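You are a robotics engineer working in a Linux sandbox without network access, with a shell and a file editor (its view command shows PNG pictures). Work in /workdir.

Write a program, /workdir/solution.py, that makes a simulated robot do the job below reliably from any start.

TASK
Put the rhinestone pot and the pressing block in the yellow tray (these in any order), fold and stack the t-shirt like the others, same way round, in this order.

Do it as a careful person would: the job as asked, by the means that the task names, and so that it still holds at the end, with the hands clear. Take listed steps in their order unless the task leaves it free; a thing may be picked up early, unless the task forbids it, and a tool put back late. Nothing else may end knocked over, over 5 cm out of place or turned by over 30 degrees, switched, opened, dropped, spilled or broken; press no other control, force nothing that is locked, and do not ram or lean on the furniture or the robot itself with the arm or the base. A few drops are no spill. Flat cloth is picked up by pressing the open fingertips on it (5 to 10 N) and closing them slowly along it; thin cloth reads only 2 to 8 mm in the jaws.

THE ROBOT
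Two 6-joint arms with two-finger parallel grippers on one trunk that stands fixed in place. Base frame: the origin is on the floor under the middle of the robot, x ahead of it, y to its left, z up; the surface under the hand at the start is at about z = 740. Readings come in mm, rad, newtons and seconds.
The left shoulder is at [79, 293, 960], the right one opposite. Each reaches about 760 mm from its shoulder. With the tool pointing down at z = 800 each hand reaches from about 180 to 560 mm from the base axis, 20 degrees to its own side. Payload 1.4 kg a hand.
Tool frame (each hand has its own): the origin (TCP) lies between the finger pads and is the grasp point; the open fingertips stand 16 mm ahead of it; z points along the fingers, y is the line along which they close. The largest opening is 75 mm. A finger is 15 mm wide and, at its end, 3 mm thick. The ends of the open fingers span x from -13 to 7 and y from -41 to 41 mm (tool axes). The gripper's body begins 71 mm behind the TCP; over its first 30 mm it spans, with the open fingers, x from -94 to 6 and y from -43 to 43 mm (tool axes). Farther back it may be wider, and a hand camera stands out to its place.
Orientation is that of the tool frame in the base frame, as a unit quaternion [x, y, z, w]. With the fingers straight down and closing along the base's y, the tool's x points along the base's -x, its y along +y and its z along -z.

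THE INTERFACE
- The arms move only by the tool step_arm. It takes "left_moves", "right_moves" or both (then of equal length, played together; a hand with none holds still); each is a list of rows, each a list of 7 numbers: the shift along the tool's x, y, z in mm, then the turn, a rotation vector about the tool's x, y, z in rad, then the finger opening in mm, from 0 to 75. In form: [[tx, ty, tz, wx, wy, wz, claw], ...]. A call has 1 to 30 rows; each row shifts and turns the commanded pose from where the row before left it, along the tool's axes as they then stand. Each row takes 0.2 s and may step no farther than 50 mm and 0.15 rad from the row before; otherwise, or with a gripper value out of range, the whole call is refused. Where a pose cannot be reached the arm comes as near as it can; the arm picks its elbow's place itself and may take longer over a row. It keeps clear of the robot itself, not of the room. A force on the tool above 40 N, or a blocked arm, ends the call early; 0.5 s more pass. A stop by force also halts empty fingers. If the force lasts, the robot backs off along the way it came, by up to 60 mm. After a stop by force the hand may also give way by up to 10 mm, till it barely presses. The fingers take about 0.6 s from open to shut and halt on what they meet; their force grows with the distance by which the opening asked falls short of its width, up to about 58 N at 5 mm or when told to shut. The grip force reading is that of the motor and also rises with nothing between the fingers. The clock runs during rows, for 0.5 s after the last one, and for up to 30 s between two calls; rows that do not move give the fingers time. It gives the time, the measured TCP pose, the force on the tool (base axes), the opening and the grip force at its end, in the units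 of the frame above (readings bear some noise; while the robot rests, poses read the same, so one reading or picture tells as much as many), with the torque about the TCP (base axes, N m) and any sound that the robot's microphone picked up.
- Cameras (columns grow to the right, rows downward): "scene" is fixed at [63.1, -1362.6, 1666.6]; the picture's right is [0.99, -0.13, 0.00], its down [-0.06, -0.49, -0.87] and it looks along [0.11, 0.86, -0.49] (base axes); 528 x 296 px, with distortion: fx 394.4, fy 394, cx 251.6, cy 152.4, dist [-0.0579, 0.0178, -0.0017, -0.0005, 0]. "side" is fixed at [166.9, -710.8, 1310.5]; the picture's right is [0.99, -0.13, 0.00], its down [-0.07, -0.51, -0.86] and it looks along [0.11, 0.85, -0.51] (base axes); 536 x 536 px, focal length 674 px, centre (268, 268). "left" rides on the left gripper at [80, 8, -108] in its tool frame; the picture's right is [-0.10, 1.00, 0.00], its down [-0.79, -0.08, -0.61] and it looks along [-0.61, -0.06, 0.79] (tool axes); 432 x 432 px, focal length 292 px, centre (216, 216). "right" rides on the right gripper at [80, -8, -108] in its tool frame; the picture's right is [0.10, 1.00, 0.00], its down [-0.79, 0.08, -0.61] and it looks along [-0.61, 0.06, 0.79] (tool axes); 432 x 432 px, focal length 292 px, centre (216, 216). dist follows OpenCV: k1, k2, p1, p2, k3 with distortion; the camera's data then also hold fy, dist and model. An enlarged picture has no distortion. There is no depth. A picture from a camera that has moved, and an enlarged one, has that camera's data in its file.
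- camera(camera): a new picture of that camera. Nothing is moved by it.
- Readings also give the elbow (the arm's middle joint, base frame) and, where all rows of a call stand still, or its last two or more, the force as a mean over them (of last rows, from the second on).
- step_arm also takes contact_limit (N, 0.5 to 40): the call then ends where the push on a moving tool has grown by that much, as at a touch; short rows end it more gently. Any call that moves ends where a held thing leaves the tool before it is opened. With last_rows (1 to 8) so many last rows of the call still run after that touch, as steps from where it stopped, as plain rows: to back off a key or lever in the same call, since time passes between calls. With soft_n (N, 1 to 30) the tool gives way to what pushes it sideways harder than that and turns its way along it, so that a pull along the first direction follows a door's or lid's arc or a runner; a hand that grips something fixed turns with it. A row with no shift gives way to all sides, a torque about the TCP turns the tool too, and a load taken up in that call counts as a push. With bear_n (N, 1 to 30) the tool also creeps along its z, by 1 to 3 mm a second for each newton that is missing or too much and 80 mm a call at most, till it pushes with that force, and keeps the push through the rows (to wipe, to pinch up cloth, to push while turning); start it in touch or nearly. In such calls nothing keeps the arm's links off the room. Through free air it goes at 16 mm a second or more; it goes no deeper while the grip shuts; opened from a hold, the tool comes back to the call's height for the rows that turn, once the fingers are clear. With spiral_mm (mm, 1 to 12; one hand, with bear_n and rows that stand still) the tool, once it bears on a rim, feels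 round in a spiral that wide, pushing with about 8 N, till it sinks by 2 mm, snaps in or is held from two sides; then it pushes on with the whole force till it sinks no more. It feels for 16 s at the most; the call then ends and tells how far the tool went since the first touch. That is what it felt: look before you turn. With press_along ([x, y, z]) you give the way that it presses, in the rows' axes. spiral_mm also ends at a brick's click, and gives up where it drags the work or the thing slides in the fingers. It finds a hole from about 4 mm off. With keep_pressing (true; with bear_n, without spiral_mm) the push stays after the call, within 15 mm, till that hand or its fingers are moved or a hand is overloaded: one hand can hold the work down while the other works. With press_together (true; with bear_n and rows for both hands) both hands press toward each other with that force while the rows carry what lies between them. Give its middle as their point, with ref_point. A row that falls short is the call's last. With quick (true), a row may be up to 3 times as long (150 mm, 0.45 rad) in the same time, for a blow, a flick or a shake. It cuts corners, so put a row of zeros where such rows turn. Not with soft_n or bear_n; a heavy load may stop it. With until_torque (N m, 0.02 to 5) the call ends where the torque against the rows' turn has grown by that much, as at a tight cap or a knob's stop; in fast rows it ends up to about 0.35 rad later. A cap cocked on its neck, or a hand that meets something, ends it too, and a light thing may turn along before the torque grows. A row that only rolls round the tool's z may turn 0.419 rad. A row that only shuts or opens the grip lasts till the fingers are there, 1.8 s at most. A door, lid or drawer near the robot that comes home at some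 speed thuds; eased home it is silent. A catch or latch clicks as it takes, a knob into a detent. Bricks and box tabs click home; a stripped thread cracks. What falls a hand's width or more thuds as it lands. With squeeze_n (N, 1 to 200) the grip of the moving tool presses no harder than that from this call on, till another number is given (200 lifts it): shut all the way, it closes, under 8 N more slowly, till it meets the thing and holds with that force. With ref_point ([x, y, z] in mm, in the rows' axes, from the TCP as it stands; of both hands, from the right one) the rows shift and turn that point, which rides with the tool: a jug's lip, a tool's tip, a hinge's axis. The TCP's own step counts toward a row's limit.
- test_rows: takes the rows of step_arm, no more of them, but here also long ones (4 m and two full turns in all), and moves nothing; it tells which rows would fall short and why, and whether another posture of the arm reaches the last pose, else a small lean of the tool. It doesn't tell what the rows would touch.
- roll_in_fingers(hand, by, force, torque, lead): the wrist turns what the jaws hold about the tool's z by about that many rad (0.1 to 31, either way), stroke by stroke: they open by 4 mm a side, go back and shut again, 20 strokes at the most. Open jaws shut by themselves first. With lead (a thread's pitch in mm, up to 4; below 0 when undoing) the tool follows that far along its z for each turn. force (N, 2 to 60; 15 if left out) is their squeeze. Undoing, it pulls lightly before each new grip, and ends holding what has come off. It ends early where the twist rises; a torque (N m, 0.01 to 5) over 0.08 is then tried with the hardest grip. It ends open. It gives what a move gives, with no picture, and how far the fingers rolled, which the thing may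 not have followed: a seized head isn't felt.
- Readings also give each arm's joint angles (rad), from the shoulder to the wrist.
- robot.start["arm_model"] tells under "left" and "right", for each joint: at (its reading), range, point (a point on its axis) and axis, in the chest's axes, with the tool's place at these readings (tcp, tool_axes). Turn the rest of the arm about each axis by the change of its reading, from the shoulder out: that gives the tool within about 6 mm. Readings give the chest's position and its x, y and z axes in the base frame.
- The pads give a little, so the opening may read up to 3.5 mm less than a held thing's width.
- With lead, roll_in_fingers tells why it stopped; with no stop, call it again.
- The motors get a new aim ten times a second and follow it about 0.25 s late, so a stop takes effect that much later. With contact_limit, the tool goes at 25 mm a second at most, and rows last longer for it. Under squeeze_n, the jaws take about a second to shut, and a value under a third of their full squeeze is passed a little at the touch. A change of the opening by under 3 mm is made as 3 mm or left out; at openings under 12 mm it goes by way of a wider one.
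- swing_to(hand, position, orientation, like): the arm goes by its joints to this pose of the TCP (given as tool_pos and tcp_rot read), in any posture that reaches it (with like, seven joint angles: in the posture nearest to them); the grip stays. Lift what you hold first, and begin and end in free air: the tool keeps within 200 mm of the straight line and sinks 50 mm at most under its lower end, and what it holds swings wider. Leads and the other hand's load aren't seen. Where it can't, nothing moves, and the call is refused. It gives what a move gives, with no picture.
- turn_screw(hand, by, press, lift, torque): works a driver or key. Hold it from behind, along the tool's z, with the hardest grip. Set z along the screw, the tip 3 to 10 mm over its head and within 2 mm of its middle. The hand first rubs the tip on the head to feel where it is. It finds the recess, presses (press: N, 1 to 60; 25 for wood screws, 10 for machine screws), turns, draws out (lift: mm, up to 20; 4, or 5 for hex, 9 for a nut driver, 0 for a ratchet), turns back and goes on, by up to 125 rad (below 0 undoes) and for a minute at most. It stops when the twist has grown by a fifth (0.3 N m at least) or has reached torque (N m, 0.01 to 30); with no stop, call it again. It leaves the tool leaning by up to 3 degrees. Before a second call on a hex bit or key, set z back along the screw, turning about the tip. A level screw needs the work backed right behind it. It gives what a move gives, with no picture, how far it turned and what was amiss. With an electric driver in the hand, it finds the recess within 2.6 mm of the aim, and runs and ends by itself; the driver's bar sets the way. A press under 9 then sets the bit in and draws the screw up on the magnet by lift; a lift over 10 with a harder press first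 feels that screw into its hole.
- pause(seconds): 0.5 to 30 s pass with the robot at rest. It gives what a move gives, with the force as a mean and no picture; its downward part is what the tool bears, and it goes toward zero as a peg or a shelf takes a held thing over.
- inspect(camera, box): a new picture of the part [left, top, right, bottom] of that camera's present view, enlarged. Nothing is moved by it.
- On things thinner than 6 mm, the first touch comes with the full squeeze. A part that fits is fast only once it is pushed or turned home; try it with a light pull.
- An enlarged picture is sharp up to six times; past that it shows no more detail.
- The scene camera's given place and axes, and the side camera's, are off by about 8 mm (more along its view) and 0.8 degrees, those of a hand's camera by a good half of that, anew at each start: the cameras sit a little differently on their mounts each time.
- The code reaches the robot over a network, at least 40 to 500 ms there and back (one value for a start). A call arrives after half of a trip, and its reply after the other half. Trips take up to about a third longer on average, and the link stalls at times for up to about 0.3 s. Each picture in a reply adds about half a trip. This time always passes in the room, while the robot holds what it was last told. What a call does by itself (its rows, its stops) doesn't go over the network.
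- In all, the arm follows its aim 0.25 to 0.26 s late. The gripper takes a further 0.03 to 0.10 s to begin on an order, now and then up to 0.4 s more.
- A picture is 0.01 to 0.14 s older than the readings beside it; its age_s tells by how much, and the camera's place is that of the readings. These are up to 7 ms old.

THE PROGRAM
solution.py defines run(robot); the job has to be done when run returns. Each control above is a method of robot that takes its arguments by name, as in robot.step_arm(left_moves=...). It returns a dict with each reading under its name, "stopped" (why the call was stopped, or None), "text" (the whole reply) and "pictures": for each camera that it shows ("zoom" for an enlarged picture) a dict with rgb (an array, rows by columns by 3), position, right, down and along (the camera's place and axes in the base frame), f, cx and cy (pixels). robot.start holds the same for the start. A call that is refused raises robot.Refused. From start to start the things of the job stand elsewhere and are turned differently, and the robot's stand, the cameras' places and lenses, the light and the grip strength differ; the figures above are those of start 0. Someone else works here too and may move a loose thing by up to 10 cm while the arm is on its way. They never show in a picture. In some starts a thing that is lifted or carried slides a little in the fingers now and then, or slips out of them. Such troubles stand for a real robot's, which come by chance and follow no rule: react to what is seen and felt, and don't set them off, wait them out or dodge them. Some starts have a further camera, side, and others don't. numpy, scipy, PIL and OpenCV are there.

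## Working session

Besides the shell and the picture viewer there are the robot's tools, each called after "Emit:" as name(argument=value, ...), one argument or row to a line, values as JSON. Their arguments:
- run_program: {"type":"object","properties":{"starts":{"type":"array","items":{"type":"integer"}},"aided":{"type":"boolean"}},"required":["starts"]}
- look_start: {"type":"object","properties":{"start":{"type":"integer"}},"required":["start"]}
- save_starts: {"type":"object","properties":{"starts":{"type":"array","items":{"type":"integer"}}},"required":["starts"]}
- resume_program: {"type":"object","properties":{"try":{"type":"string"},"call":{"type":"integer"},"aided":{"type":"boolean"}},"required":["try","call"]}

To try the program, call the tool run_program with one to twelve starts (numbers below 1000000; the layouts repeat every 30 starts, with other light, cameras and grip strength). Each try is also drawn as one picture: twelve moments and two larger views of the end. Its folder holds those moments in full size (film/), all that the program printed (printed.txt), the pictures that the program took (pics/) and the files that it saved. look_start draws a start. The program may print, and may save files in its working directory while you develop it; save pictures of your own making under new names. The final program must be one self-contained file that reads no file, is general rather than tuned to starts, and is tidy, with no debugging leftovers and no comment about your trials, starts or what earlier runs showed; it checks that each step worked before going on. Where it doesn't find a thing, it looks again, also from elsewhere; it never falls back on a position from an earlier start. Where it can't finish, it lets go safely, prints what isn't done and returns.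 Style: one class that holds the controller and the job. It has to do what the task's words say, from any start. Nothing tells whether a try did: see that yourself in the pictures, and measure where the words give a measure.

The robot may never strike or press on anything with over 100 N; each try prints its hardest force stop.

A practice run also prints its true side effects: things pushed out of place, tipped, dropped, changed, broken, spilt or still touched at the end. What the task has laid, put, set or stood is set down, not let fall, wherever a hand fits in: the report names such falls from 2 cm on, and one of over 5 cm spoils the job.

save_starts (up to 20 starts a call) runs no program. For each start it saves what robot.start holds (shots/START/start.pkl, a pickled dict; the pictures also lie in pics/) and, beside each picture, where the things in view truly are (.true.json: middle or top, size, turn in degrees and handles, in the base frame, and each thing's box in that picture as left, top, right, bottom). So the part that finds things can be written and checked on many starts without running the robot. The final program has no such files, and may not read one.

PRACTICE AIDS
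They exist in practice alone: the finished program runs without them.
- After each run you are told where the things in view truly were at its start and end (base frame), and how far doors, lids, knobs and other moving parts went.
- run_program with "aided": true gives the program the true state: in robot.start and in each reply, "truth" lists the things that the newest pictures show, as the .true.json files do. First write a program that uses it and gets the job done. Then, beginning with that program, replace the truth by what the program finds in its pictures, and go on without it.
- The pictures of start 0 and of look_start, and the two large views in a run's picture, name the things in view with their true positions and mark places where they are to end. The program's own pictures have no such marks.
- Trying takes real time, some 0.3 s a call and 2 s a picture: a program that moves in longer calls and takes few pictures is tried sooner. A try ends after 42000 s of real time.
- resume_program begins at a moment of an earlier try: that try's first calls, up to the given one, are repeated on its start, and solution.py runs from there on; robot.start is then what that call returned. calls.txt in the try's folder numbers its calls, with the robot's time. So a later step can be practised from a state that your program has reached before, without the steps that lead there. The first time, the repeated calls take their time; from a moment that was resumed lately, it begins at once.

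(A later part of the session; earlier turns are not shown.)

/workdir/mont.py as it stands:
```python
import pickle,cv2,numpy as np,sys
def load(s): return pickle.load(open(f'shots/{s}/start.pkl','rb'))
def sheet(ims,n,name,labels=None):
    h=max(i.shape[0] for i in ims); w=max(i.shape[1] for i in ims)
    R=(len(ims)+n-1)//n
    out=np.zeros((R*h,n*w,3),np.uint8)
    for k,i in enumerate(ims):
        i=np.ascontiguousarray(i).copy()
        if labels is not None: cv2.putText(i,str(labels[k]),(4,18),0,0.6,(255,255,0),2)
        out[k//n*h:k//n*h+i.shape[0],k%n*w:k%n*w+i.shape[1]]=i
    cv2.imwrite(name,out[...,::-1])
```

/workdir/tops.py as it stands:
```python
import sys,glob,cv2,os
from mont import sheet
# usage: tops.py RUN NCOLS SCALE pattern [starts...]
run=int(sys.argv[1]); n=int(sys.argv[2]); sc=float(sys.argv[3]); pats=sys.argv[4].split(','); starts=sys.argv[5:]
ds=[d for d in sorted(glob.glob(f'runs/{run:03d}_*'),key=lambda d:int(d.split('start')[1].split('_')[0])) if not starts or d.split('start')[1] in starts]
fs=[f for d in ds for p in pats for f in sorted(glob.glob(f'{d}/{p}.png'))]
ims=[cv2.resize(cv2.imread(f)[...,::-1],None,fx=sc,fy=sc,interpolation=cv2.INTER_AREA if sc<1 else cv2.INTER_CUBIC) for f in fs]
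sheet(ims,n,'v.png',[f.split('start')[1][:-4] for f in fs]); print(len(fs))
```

View /workdir/v.png

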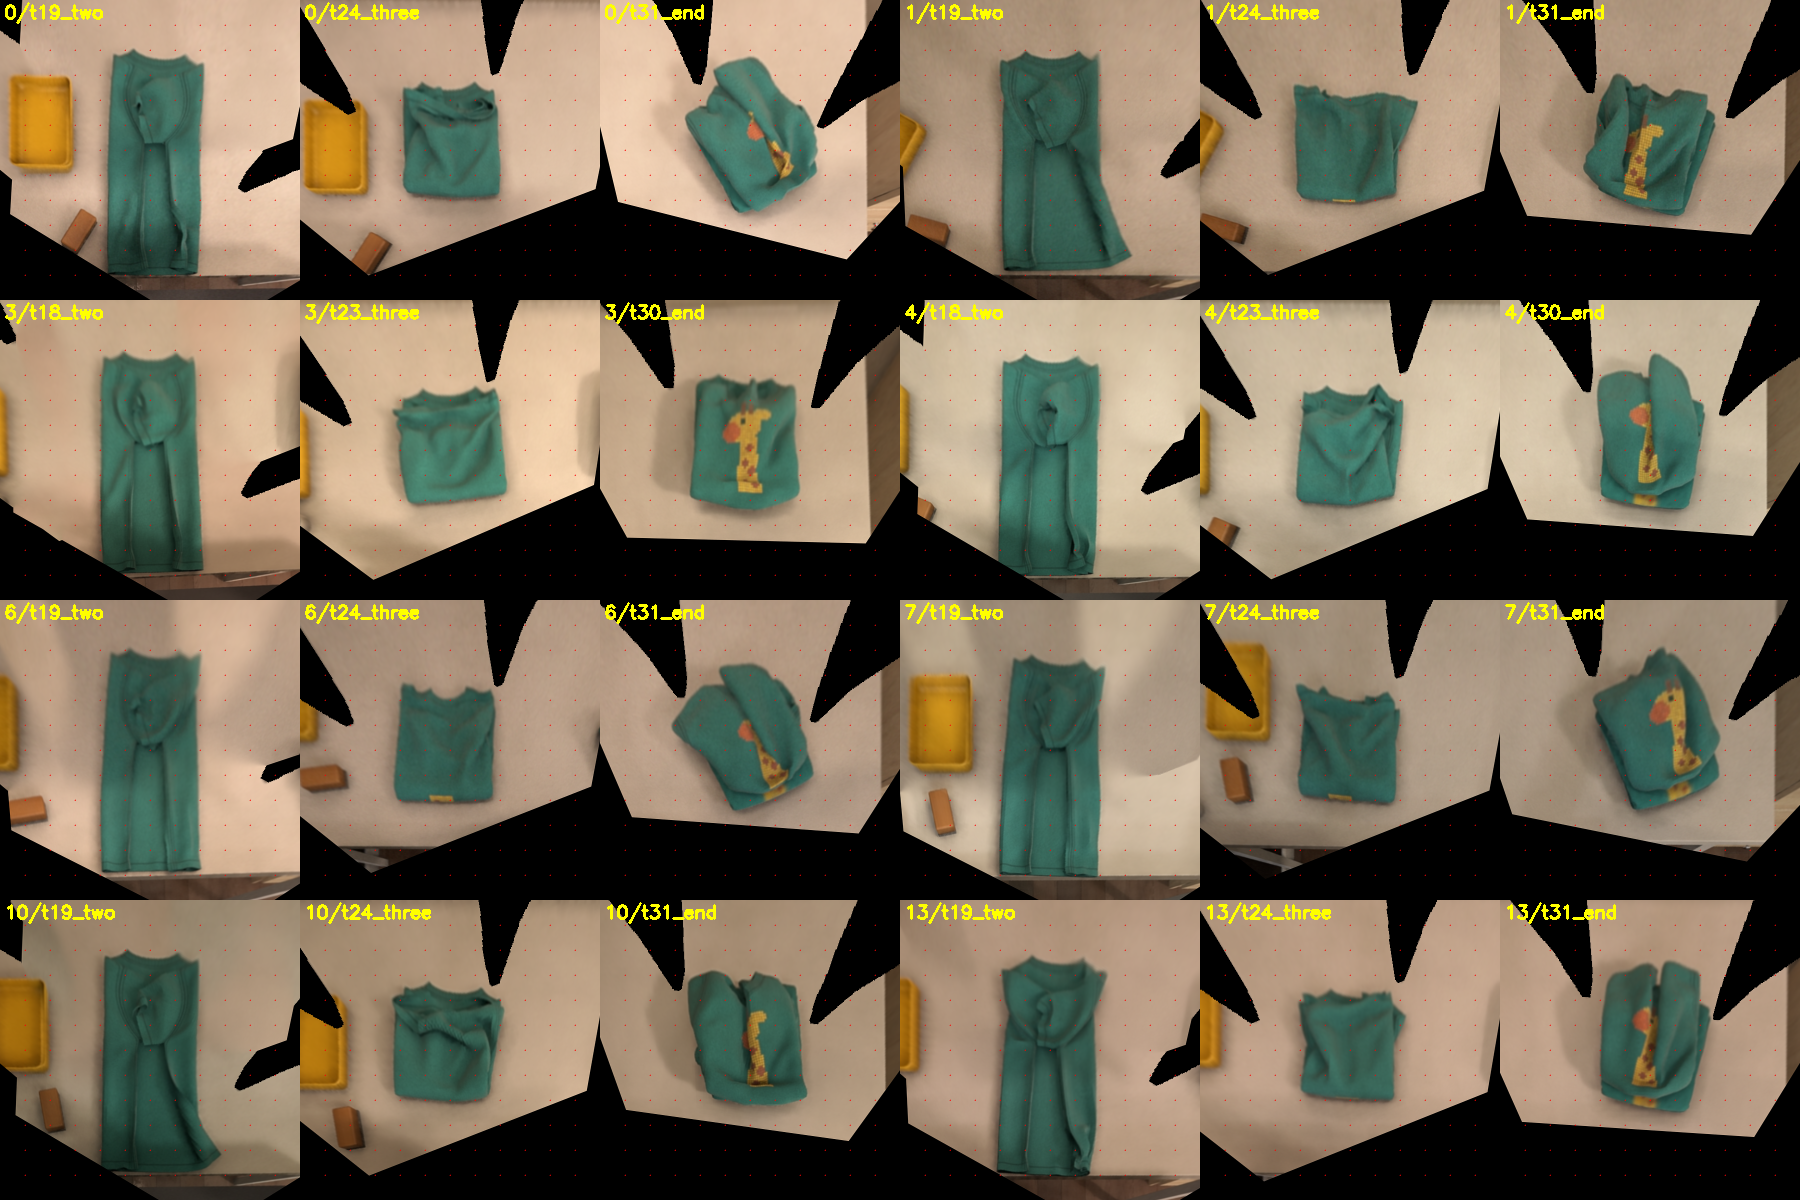

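```bash
cd /workdir && python3 tops.py 11 5 0.7 's*edge,s*hang,s*over,s*lay,s*laid' 3 4 7 13; for s in 0 1 3 4 6 7 10 13 16 19 25 26; do head -1 runs/011_start$s/log.txt | sed 's/.*start//'; grep -E "TEXT|REFUSED" runs/011_start$s/log.txt | cut -c1-200; grep -E "pinch [lr].* w[0-9]\.|pinch [lr].* w1[0-9]\." runs/011_start$s/log.txt | sed 's/.* w/w/' | tr '\n' ' '; echo; done
```

```text
20
0 {'v': 65, 'open': 45, 'lean': 10}
w2.0 g58.2  w3.0 g58.1  w2.5 g58.0  w1.8 g58.5  w4.5 g7.9  w1.8 g58.2  w4.5 g57.6  
1 {'v': 72, 'open': 45, 'lean': 10}
w1.8 g53.0  w4.6 g14.9  w0.5 g1.7  w1.9 g53.5  w3.7 g52.8  w2.9 g53.1  w6.9 g10.2  
3 {'v': 72, 'open': 60, 'lean': 10}
w1.5 g57.7  w4.5 g12.2  w4.8 g12.4  w1.8 g58.0  w1.8 g58.1  w3.9 g6.6  w6.3 g39.0  
4 {'v': 65, 'open': 45, 'lean': 25}
w1.9 g51.8  w3.0 g52.0  w4.2 g8.3  w1.4 g52.4  w1.8 g51.8  w1.8 g51.7  w4.8 g11.7  
6 {'v': 65, 'open': 60, 'lean': 25}
w1.6 g51.2  w5.0 g10.3  w1.8 g51.1  w2.2 g51.2  w4.6 g13.6  w5.8 g11.2  w3.4 g51.0  
7 {'v': 72, 'open': 60, 'lean': 25}
w2.1 g51.0  w3.1 g50.7  w1.8 g51.2  w2.4 g7.4  w3.8 g11.8  w3.5 g8.6  w3.8 g51.1  
10 {'v': 65, 'open': 60, 'lean': 10}
w1.9 g56.9  w4.4 g13.3  w0.0 g44.1  w1.9 g57.4  w5.2 g10.5  w1.9 g57.8  w6.7 g34.4  
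13 {'v': 72, 'open': 45, 'lean': 25}
w1.5 g59.8  w4.5 g12.4  w2.0 g59.6  w1.5 g59.7  w3.2 g9.3  w3.5 g16.9  w4.8 g11.0  
16 {'v': 65, 'open': 45, 'lean': 10}
w2.5 g18.9  w4.3 g14.5  w1.8 g52.9  w1.8 g53.1  w3.6 g53.1  w3.2 g20.7  w6.8 g10.6  
19 {'v': 72, 'open': 60, 'lean': 10}
   REFUSED it found no way there; nothing moved
   TEXT ['stops so far: 1, the hardest at 51 N', 'stopped in row 7 (left hand): the force on the tool passed its limit at 51 N (the readings are from after the stop) (hand on the other arm); the comma
   TEXT ['stops so far: 1, the hardest at 51 N']
   TEXT ['stops so far: 1, the hardest at 51 N']
   TEXT ['stops so far: 1, the hardest at 51 N']
   TEXT ['stops so far: 1, the hardest at 51 N']
   TEXT ['stops so far: 1, the hardest at 51 N']
   TEXT ['stops so far: 1, the hardest at 51 N']
   TEXT ['stops so far: 1, the hardest at 51 N']
   TEXT ["left hand : row 2 (row 2: the arm would meet the robot's body; short by 12.0 mm and 0.017 rad)", 'stops so far: 1, the hardest at 51 N']
   TEXT ['stops so far: 1, the hardest at 51 N']
   TEXT ['stops so far: 1, the hardest at 51 N']
   TEXT ['stops so far: 1, the hardest at 51 N']
   TEXT ['stops so far: 1, the hardest at 51 N']
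   TEXT ['stops so far: 1, the hardest at 51 N']
   TEXT ['stops so far: 1, the hardest at 51 N']
   TEXT ['stops so far: 1, the hardest at 51 N']
   TEXT ['stops so far: 1, the hardest at 51 N']
   TEXT ['stops so far: 1, the hardest at 51 N']
   TEXT ['stops so far: 1, the hardest at 51 N']
   TEXT ['stops so far: 1, the hardest at 51 N']
   TEXT ['stops so far: 1, the hardest at 51 N']
   TEXT ['stops so far: 1, the hardest at 51 N']
   TEXT ['stops so far: 1, the hardest at 51 N']
   TEXT ['stops so far: 1, the hardest at 51 N']
   TEXT ['stops so far: 1, the hardest at 51 N']
   TEXT ['stops so far: 1, the hardest at 51 N']
   TEXT ['stops so far: 1, the hardest at 51 N']
   TEXT ['stops so far: 1, the hardest at 51 N']
   TEXT ['stops so far: 1, the hardest at 51 N']
   TEXT ['stops so far: 1, the hardest at 51 N']
   TEXT ['stops so far: 1, the hardest at 51 N']
   TEXT ['stops so far: 1, the hardest at 51 N']
   TEXT ['stops so far: 1, the hardest at 51 N']
   TEXT ['stops so far: 1, the hardest at 51 N']
   TEXT ['stops so far: 1, the hardest at 51 N']
   TEXT ['stops so far: 1, the hardest at 51 N']
   TEXT ['stops so far: 1, the hardest at 51 N']
   TEXT ['stops so far: 1, the hardest at 51 N']
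   TEXT ['stops so far: 1, the hardest at 51 N']
   TEXT ['stops so far: 1, the hardest at 51 N']
   TEXT ['stops so far: 1, the hardest at 51 N']
   TEXT ['stops so far: 1, the hardest at 51 N']
   TEXT ['stops so far: 1, the hardest at 51 N']
   TEXT ['stops so far: 1, the hardest at 51 N']
   TEXT ['stops so far: 1, the hardest at 51 N']
   TEXT ['stops so far: 1, the hardest at 51 N']
   TEXT ['stops so far: 1, the hardest at 51 N']
   TEXT ['stops so far: 1, the hardest at 51 N']
   TEXT ['stops so far: 1, the hardest at 51 N']
   TEXT ['stops so far: 1, the hardest at 51 N']
w1.6 g57.4  w4.3 g18.0  w3.7 g19.3  w1.6 g57.8  w3.1 g15.3  w0.0 g0.0  w3.7 g58.2  
25 {'v': 72, 'open': 45, 'lean': 10}
w2.2 g54.0  w4.5 g17.2  w3.8 g20.4  w1.9 g54.2  w3.2 g54.3  w2.6 g54.0  w5.8 g39.8  
26 {'v': 65, 'open': 60, 'lean': 10}
w1.6 g59.9  w2.8 g59.6  w1.9 g60.1  w1.9 g59.7  w4.0 g60.0  w4.0 g14.6  w7.1 g41.7  
```

View /workdir/v.png

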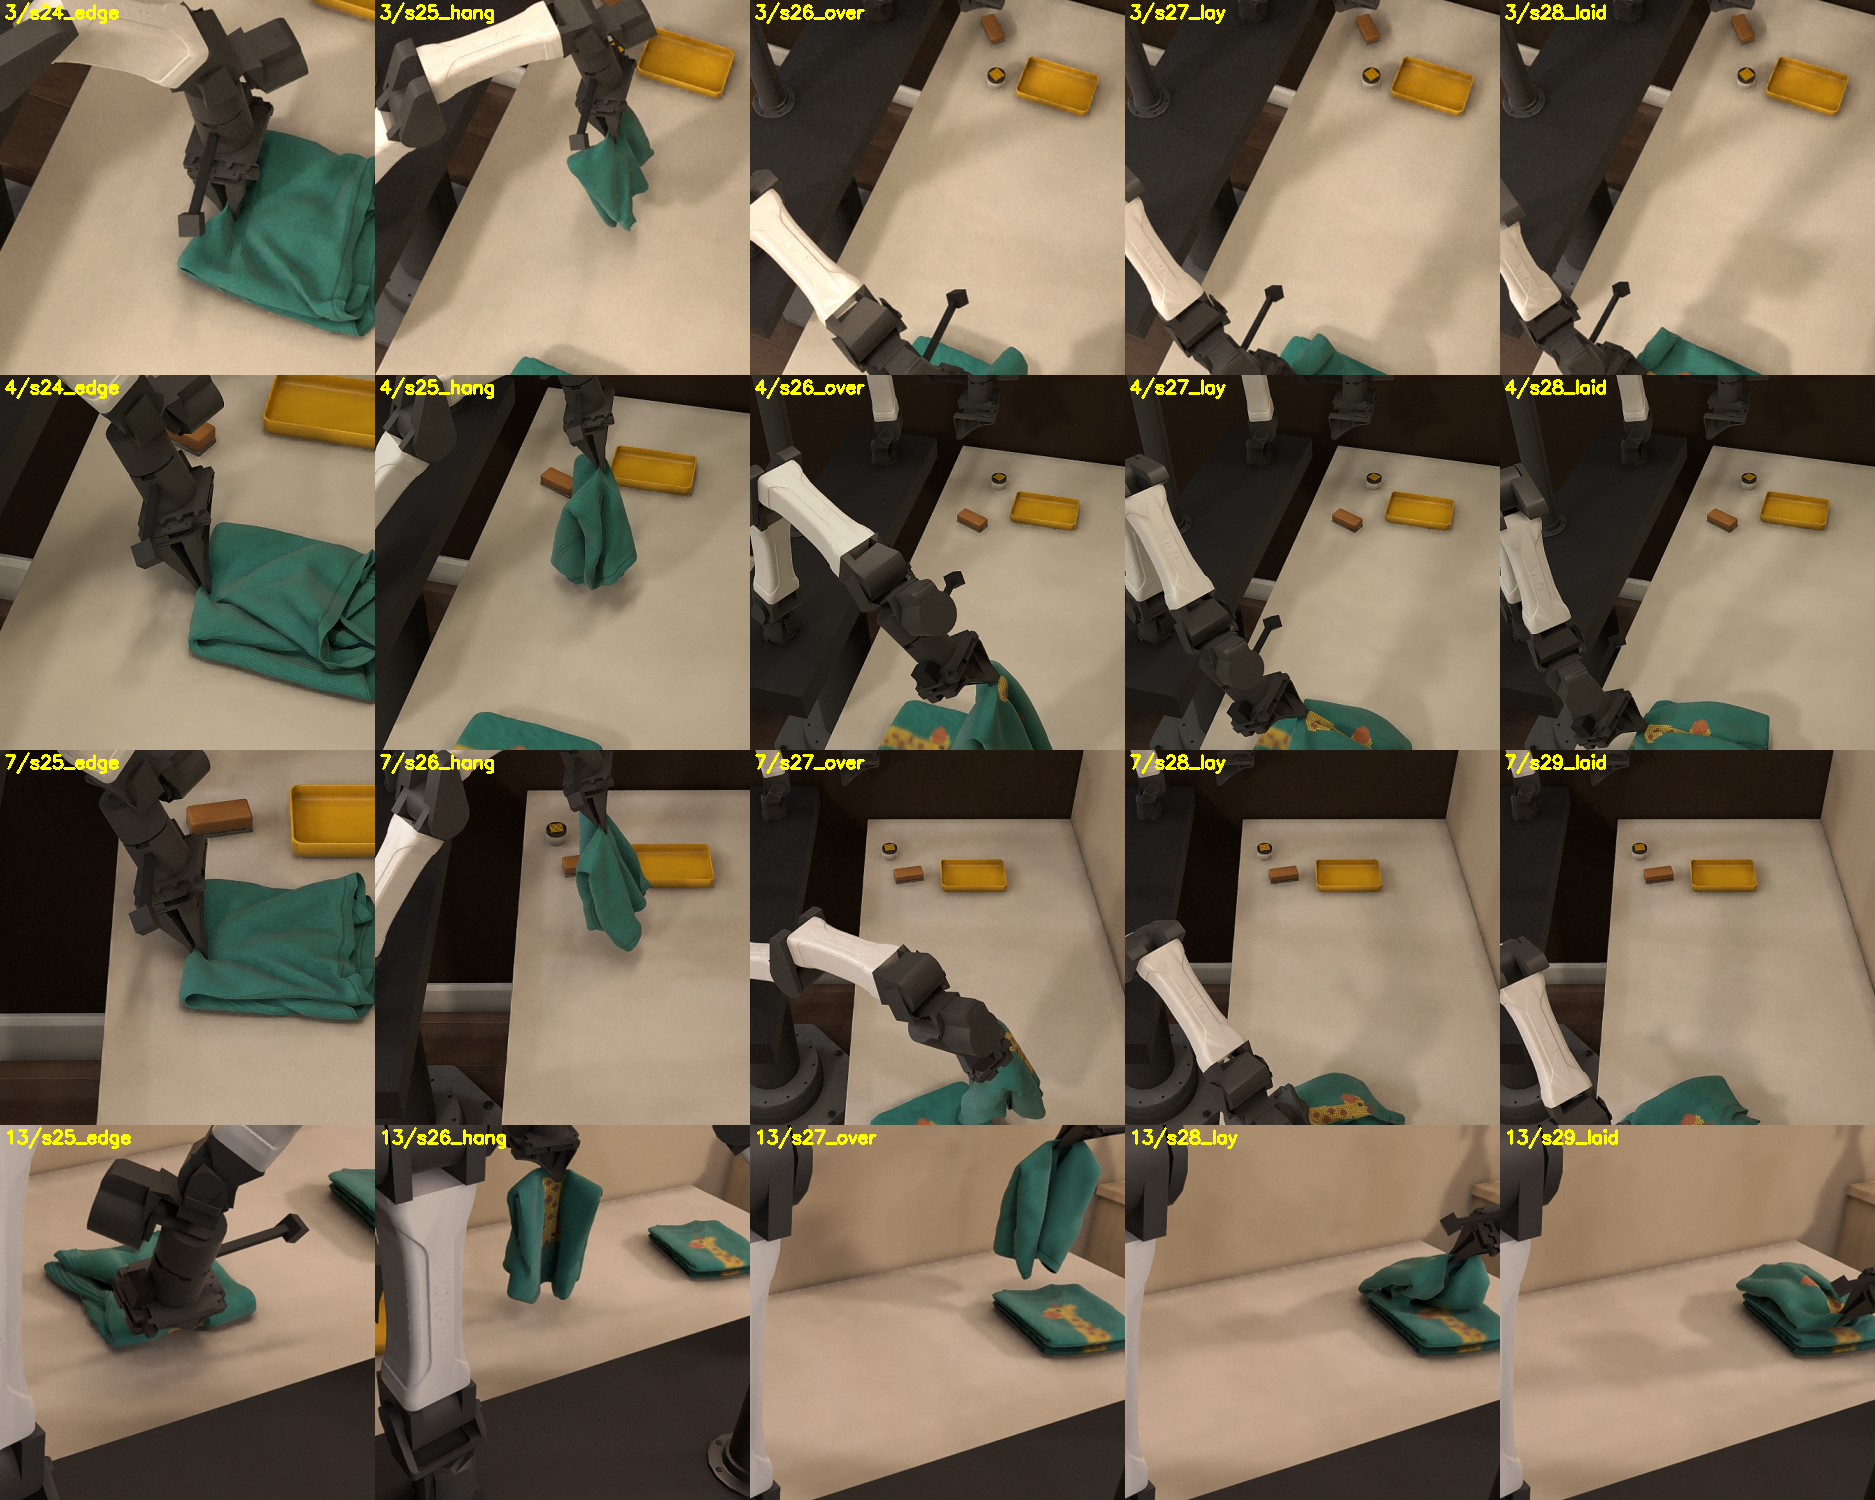

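```bash
cd /workdir && for s in 3 13 6 7 25 16; do echo == $s; grep -n camera runs/011_start$s/calls.txt | tail -2 | cut -c1-100; grep -E "^left \[|^packet|^pile|^strip|^seen|^expected|want" runs/011_start$s/log.txt | tail -n +1 | tr '\n' ';' | tr -s ' '; echo; grep -E "TRUTH (drag|pull|three)" runs/011_start$s/log.txt | cut -c1-170; done; grep -B6 -A3 -m1 "hardest" runs/011_start19/log.txt | cut -c1-260
```

```text
== 3
75:75 177.3 s camera
97:97 218.3 s camera
pile [ 5.09000000e+02 -4.14000000e+02 -1.04719755e-01];expected [2.094e+02 3.830e+00 4.000e-02];seen [ 2.0072e+02 -3.2200e+00 6.0000e-02] left [96. 89.];left [114. 87.] right [-90. -97.] hem [-1. 4.];strip [ 2.0424e+02 -6.9700e+00 2.0000e-02]; want [ 1.5002e+02 -8.2800e+00 2.0000e-02];left [ 89. 105.] right [-113. -98.] fold [245. 233.] far [451. 445.];packet [ 3.8947e+02 -1.4490e+01 1.0000e-01];
  TRUTH pull [412.0, -19.0, 781.0] [[260, -49, 921], [246, 30, 906], [487, -39, 753], [497, 2, 770]] [601.0, -16.0, 742.0] top 925.0 open 0.46
  TRUTH three [487.0, -23.0, 752.0] [[595, -66, 747], [572, 45, 756], [495, -42, 753], [511, -1, 764]] [604.0, -17.0, 742.0] top 776.0 open 0.29
== 13
78:78 198.6 s camera
100:100 249.2 s camera
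pile [ 5.02000000e+02 -4.51000000e+02 -1.74532925e-01]; want [ 2.5828e+02 -2.2000e+01 -1.0000e-02];expected [ 2.5828e+02 -2.2000e+01 -1.0000e-02];seen [ 2.4728e+02 -2.7600e+01 -1.0000e-02] left [95. 96.];left [105. 84.] right [-87. -91.] hem [-6. 0.];strip [ 2.4778e+02 -3.6530e+01 -4.0000e-02]; want [ 1.5006e+02 -3.3090e+01 -4.0000e-02];left [88. 96.] right [-85. -95.] fold [242. 248.] far [451. 440.];packet [ 3.9497e+02 -4.0410e+01 -7.0000e-02];
  TRUTH drag [484.0, -34.0, 758.0] [[251, -192, 742], [270, 91, 828], [580, 167, 845], [598, -281, 742]] [684.0, -28.0, 742.0] top 870.0 open 0.95
  TRUTH pull [406.0, -40.0, 784.0] [[250, -64, 923], [276, -2, 916], [507, -68, 756], [500, -20, 763]] [592.0, -55.0, 742.0] top 932.0 open 0.43
  TRUTH three [490.0, -43.0, 755.0] [[600, -70, 751], [580, -7, 747], [521, -68, 750], [522, -15, 757]] [602.0, -54.0, 742.0] top 791.0 open 0.27
== 6
78:78 172.6 s camera
100:100 214.6 s camera
pile [ 4.7000000e+02 -4.5400000e+02 4.1887902e-01]; want [ 3.1255e+02 -2.2000e+01 1.0000e-02];expected [ 3.1255e+02 -2.2000e+01 1.0000e-02];seen [ 3.063e+02 -3.293e+01 2.000e-02] left [99. 91.];left [108. 83.] right [-93. -94.] hem [3. 5.];strip [ 3.1115e+02 -4.2450e+01 -1.0000e-02]; want [ 1.500e+02 -4.131e+01 -1.000e-02];left [111. 98.] right [-84. -86.] fold [241. 240.] far [453. 449.];packet [390.49 -29.13 -0. ];
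  TRUTH drag [538.0, -40.0, 760.0] [[306, -199, 742], [326, 93, 826], [648, 162, 863], [653, -286, 742]] [738.0, -33.0, 742.0] top 872.0 open 0.95
  TRUTH pull [395.0, -41.0, 786.0] [[252, -89, 940], [247, 3, 927], [478, -91, 758], [478, -13, 769]] [580.0, -43.0, 742.0] top 940.0 open 0.42
  TRUTH three [481.0, -42.0, 752.0] [[606, -89, 744], [599, -12, 744], [488, -96, 749], [496, -8, 764]] [585.0, -43.0, 742.0] top 780.0 open 0.27
== 7
78:78 162.5 s camera
100:100 198.1 s camera
pile [ 4.74000000e+02 -5.76000000e+02 3.83972435e-01]; want [ 3.1373e+02 -2.2000e+01 -1.0000e-02];expected [ 3.1373e+02 -2.2000e+01 -1.0000e-02];seen [ 3.0435e+02 -2.2190e+01 -2.0000e-02] left [92. 90.];left [102. 81.] right [-101. -95.] hem [-6. -4.];strip [ 2.9931e+02 -3.8420e+01 -3.0000e-02]; want [ 1.5009e+02 -3.3230e+01 -3.0000e-02];left [100. 94.] right [-92. -93.] fold [237. 248.] far [444. 446.];packet [ 3.9217e+02 -3.7830e+01 -1.0000e-01];
  TRUTH drag [535.0, -31.0, 761.0] [[298, -181, 742], [324, 89, 824], [640, 164, 868], [643, -279, 742]] [735.0, -28.0, 742.0] top 879.0 open 0.93
  TRUTH pull [400.0, -39.0, 782.0] [[251, -85, 926], [246, 13, 922], [505, -39, 757], [499, -7, 759]] [587.0, -44.0, 742.0] top 927.0 open 0.44
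  TRUTH three [481.0, -42.0, 754.0] [[589, -84, 745], [598, 2, 755], [512, -39, 755], [510, -8, 753]] [590.0, -44.0, 742.0] top 791.0 open 0.27
== 25
78:78 174.4 s camera
100:100 213.8 s camera
pile [ 4.57000000e+02 -5.16000000e+02 -1.74532925e-02]; want [ 3.0659e+02 -2.2010e+01 -1.0000e-02];expected [ 3.0659e+02 -2.2010e+01 -1.0000e-02];seen [ 2.965e+02 -1.061e+01 -3.000e-02] left [82. 95.];left [99. 78.] right [ -88. -103.] hem [3. 7.];strip [ 3.0217e+02 -2.2530e+01 -7.0000e-02]; want [ 1.504e+02 -1.144e+01 -7.000e-02];left [100. 92.] right [-94. -91.] fold [248. 252.] far [462. 459.];packet [ 3.9978e+02 -2.6360e+01 -9.0000e-02];
  TRUTH drag [534.0, -24.0, 762.0] [[298, -174, 742], [318, 88, 826], [641, 168, 871], [642, -272, 742]] [733.0, -20.0, 742.0] top 881.0 open 0.91
  TRUTH pull [402.0, -27.0, 785.0] [[243, -65, 929], [257, 10, 924], [492, -49, 762], [483, -6, 772]] [586.0, -44.0, 742.0] top 929.0 open 0.41
  TRUTH three [494.0, -33.0, 753.0] [[616, -81, 749], [607, -11, 750], [510, -53, 759], [510, -3, 761]] [598.0, -39.0, 742.0] top 785.0 open 0.26
== 16
78:78 189.2 s camera
100:100 237.5 s camera
pile [ 5.19000000e+02 -4.69000000e+02 -1.04719755e-01]; want [ 3.2001e+02 -2.2000e+01 -1.0000e-02];expected [ 3.2001e+02 -2.2000e+01 -1.0000e-02];seen [ 3.0097e+02 -2.7230e+01 5.0000e-02] left [92. 86.];left [114. 68.] right [ -86. -107.] hem [ 1. 15.];strip [ 3.0891e+02 -3.0110e+01 -3.0000e-02]; want [ 1.5007e+02 -2.5290e+01 -3.0000e-02];left [97. 91.] right [ -88. -101.] fold [242. 249.] far [446. 454.];packet [ 3.9561e+02 -2.8330e+01 -7.0000e-02];
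  TRUTH drag [538.0, -24.0, 762.0] [[301, -175, 742], [323, 100, 832], [657, 161, 877], [645, -273, 742]] [738.0, -22.0, 742.0] top 879.0 open 0.92
  TRUTH pull [388.0, -27.0, 785.0] [[250, -98, 930], [236, 15, 920], [475, -55, 759], [471, -7, 764]] [574.0, -32.0, 742.0] top 936.0 open 0.43
  TRUTH three [480.0, -29.0, 754.0] [[595, -93, 759], [596, 3, 747], [493, -57, 757], [496, -8, 759]] [587.0, -32.0, 742.0] top 789.0 open 0.27
[520s c71.8] side l p[524 -52 760] err[ 5 -3  7] ypr[ 3 25  2] F[-3.2  2.1 -0.2] w29.4 g0.1 
[520s c71.8] side r p[258  35 756] err[-0  1  3] ypr[  3 -11  28] F[-0.8 -1.1  2.3] w30.1 g0.0 
[540s c73.3] side l p[507 -55 841] err[ 5 -5  2] ypr[15 22  0] F[ 1.2 -1.9  0.5] w29.4 g0.1 
[540s c73.3] side r p[265  17 837] err[-0  2 -0] ypr[ 5 -4 26] F[0.6 0.9 0.2] w30.1 g0.0 
   FAULT way 10
   REFUSED it found no way there; nothing moved
   TEXT ['stops so far: 1, the hardest at 51 N', 'stopped in row 7 (left hand): the force on the tool passed its limit at 51 N (the readings are from after the stop) (hand on the other arm); the commanded pose is now the measured one']
[548s c77.0] side l p[568 -42 951] err[ 308 -392    6] ypr[ 27  37 -14] F[-1.4  0.3  1 ] w75.0 g0.1 
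[548s c77.0] side r p[332  -7 893] err[ 72 443 -52] ypr[35  3 36] F[-0.8  1.6 -1.5] w74.7 g0.0 
   TEXT ['stops so far: 1, the hardest at 51 N']
```

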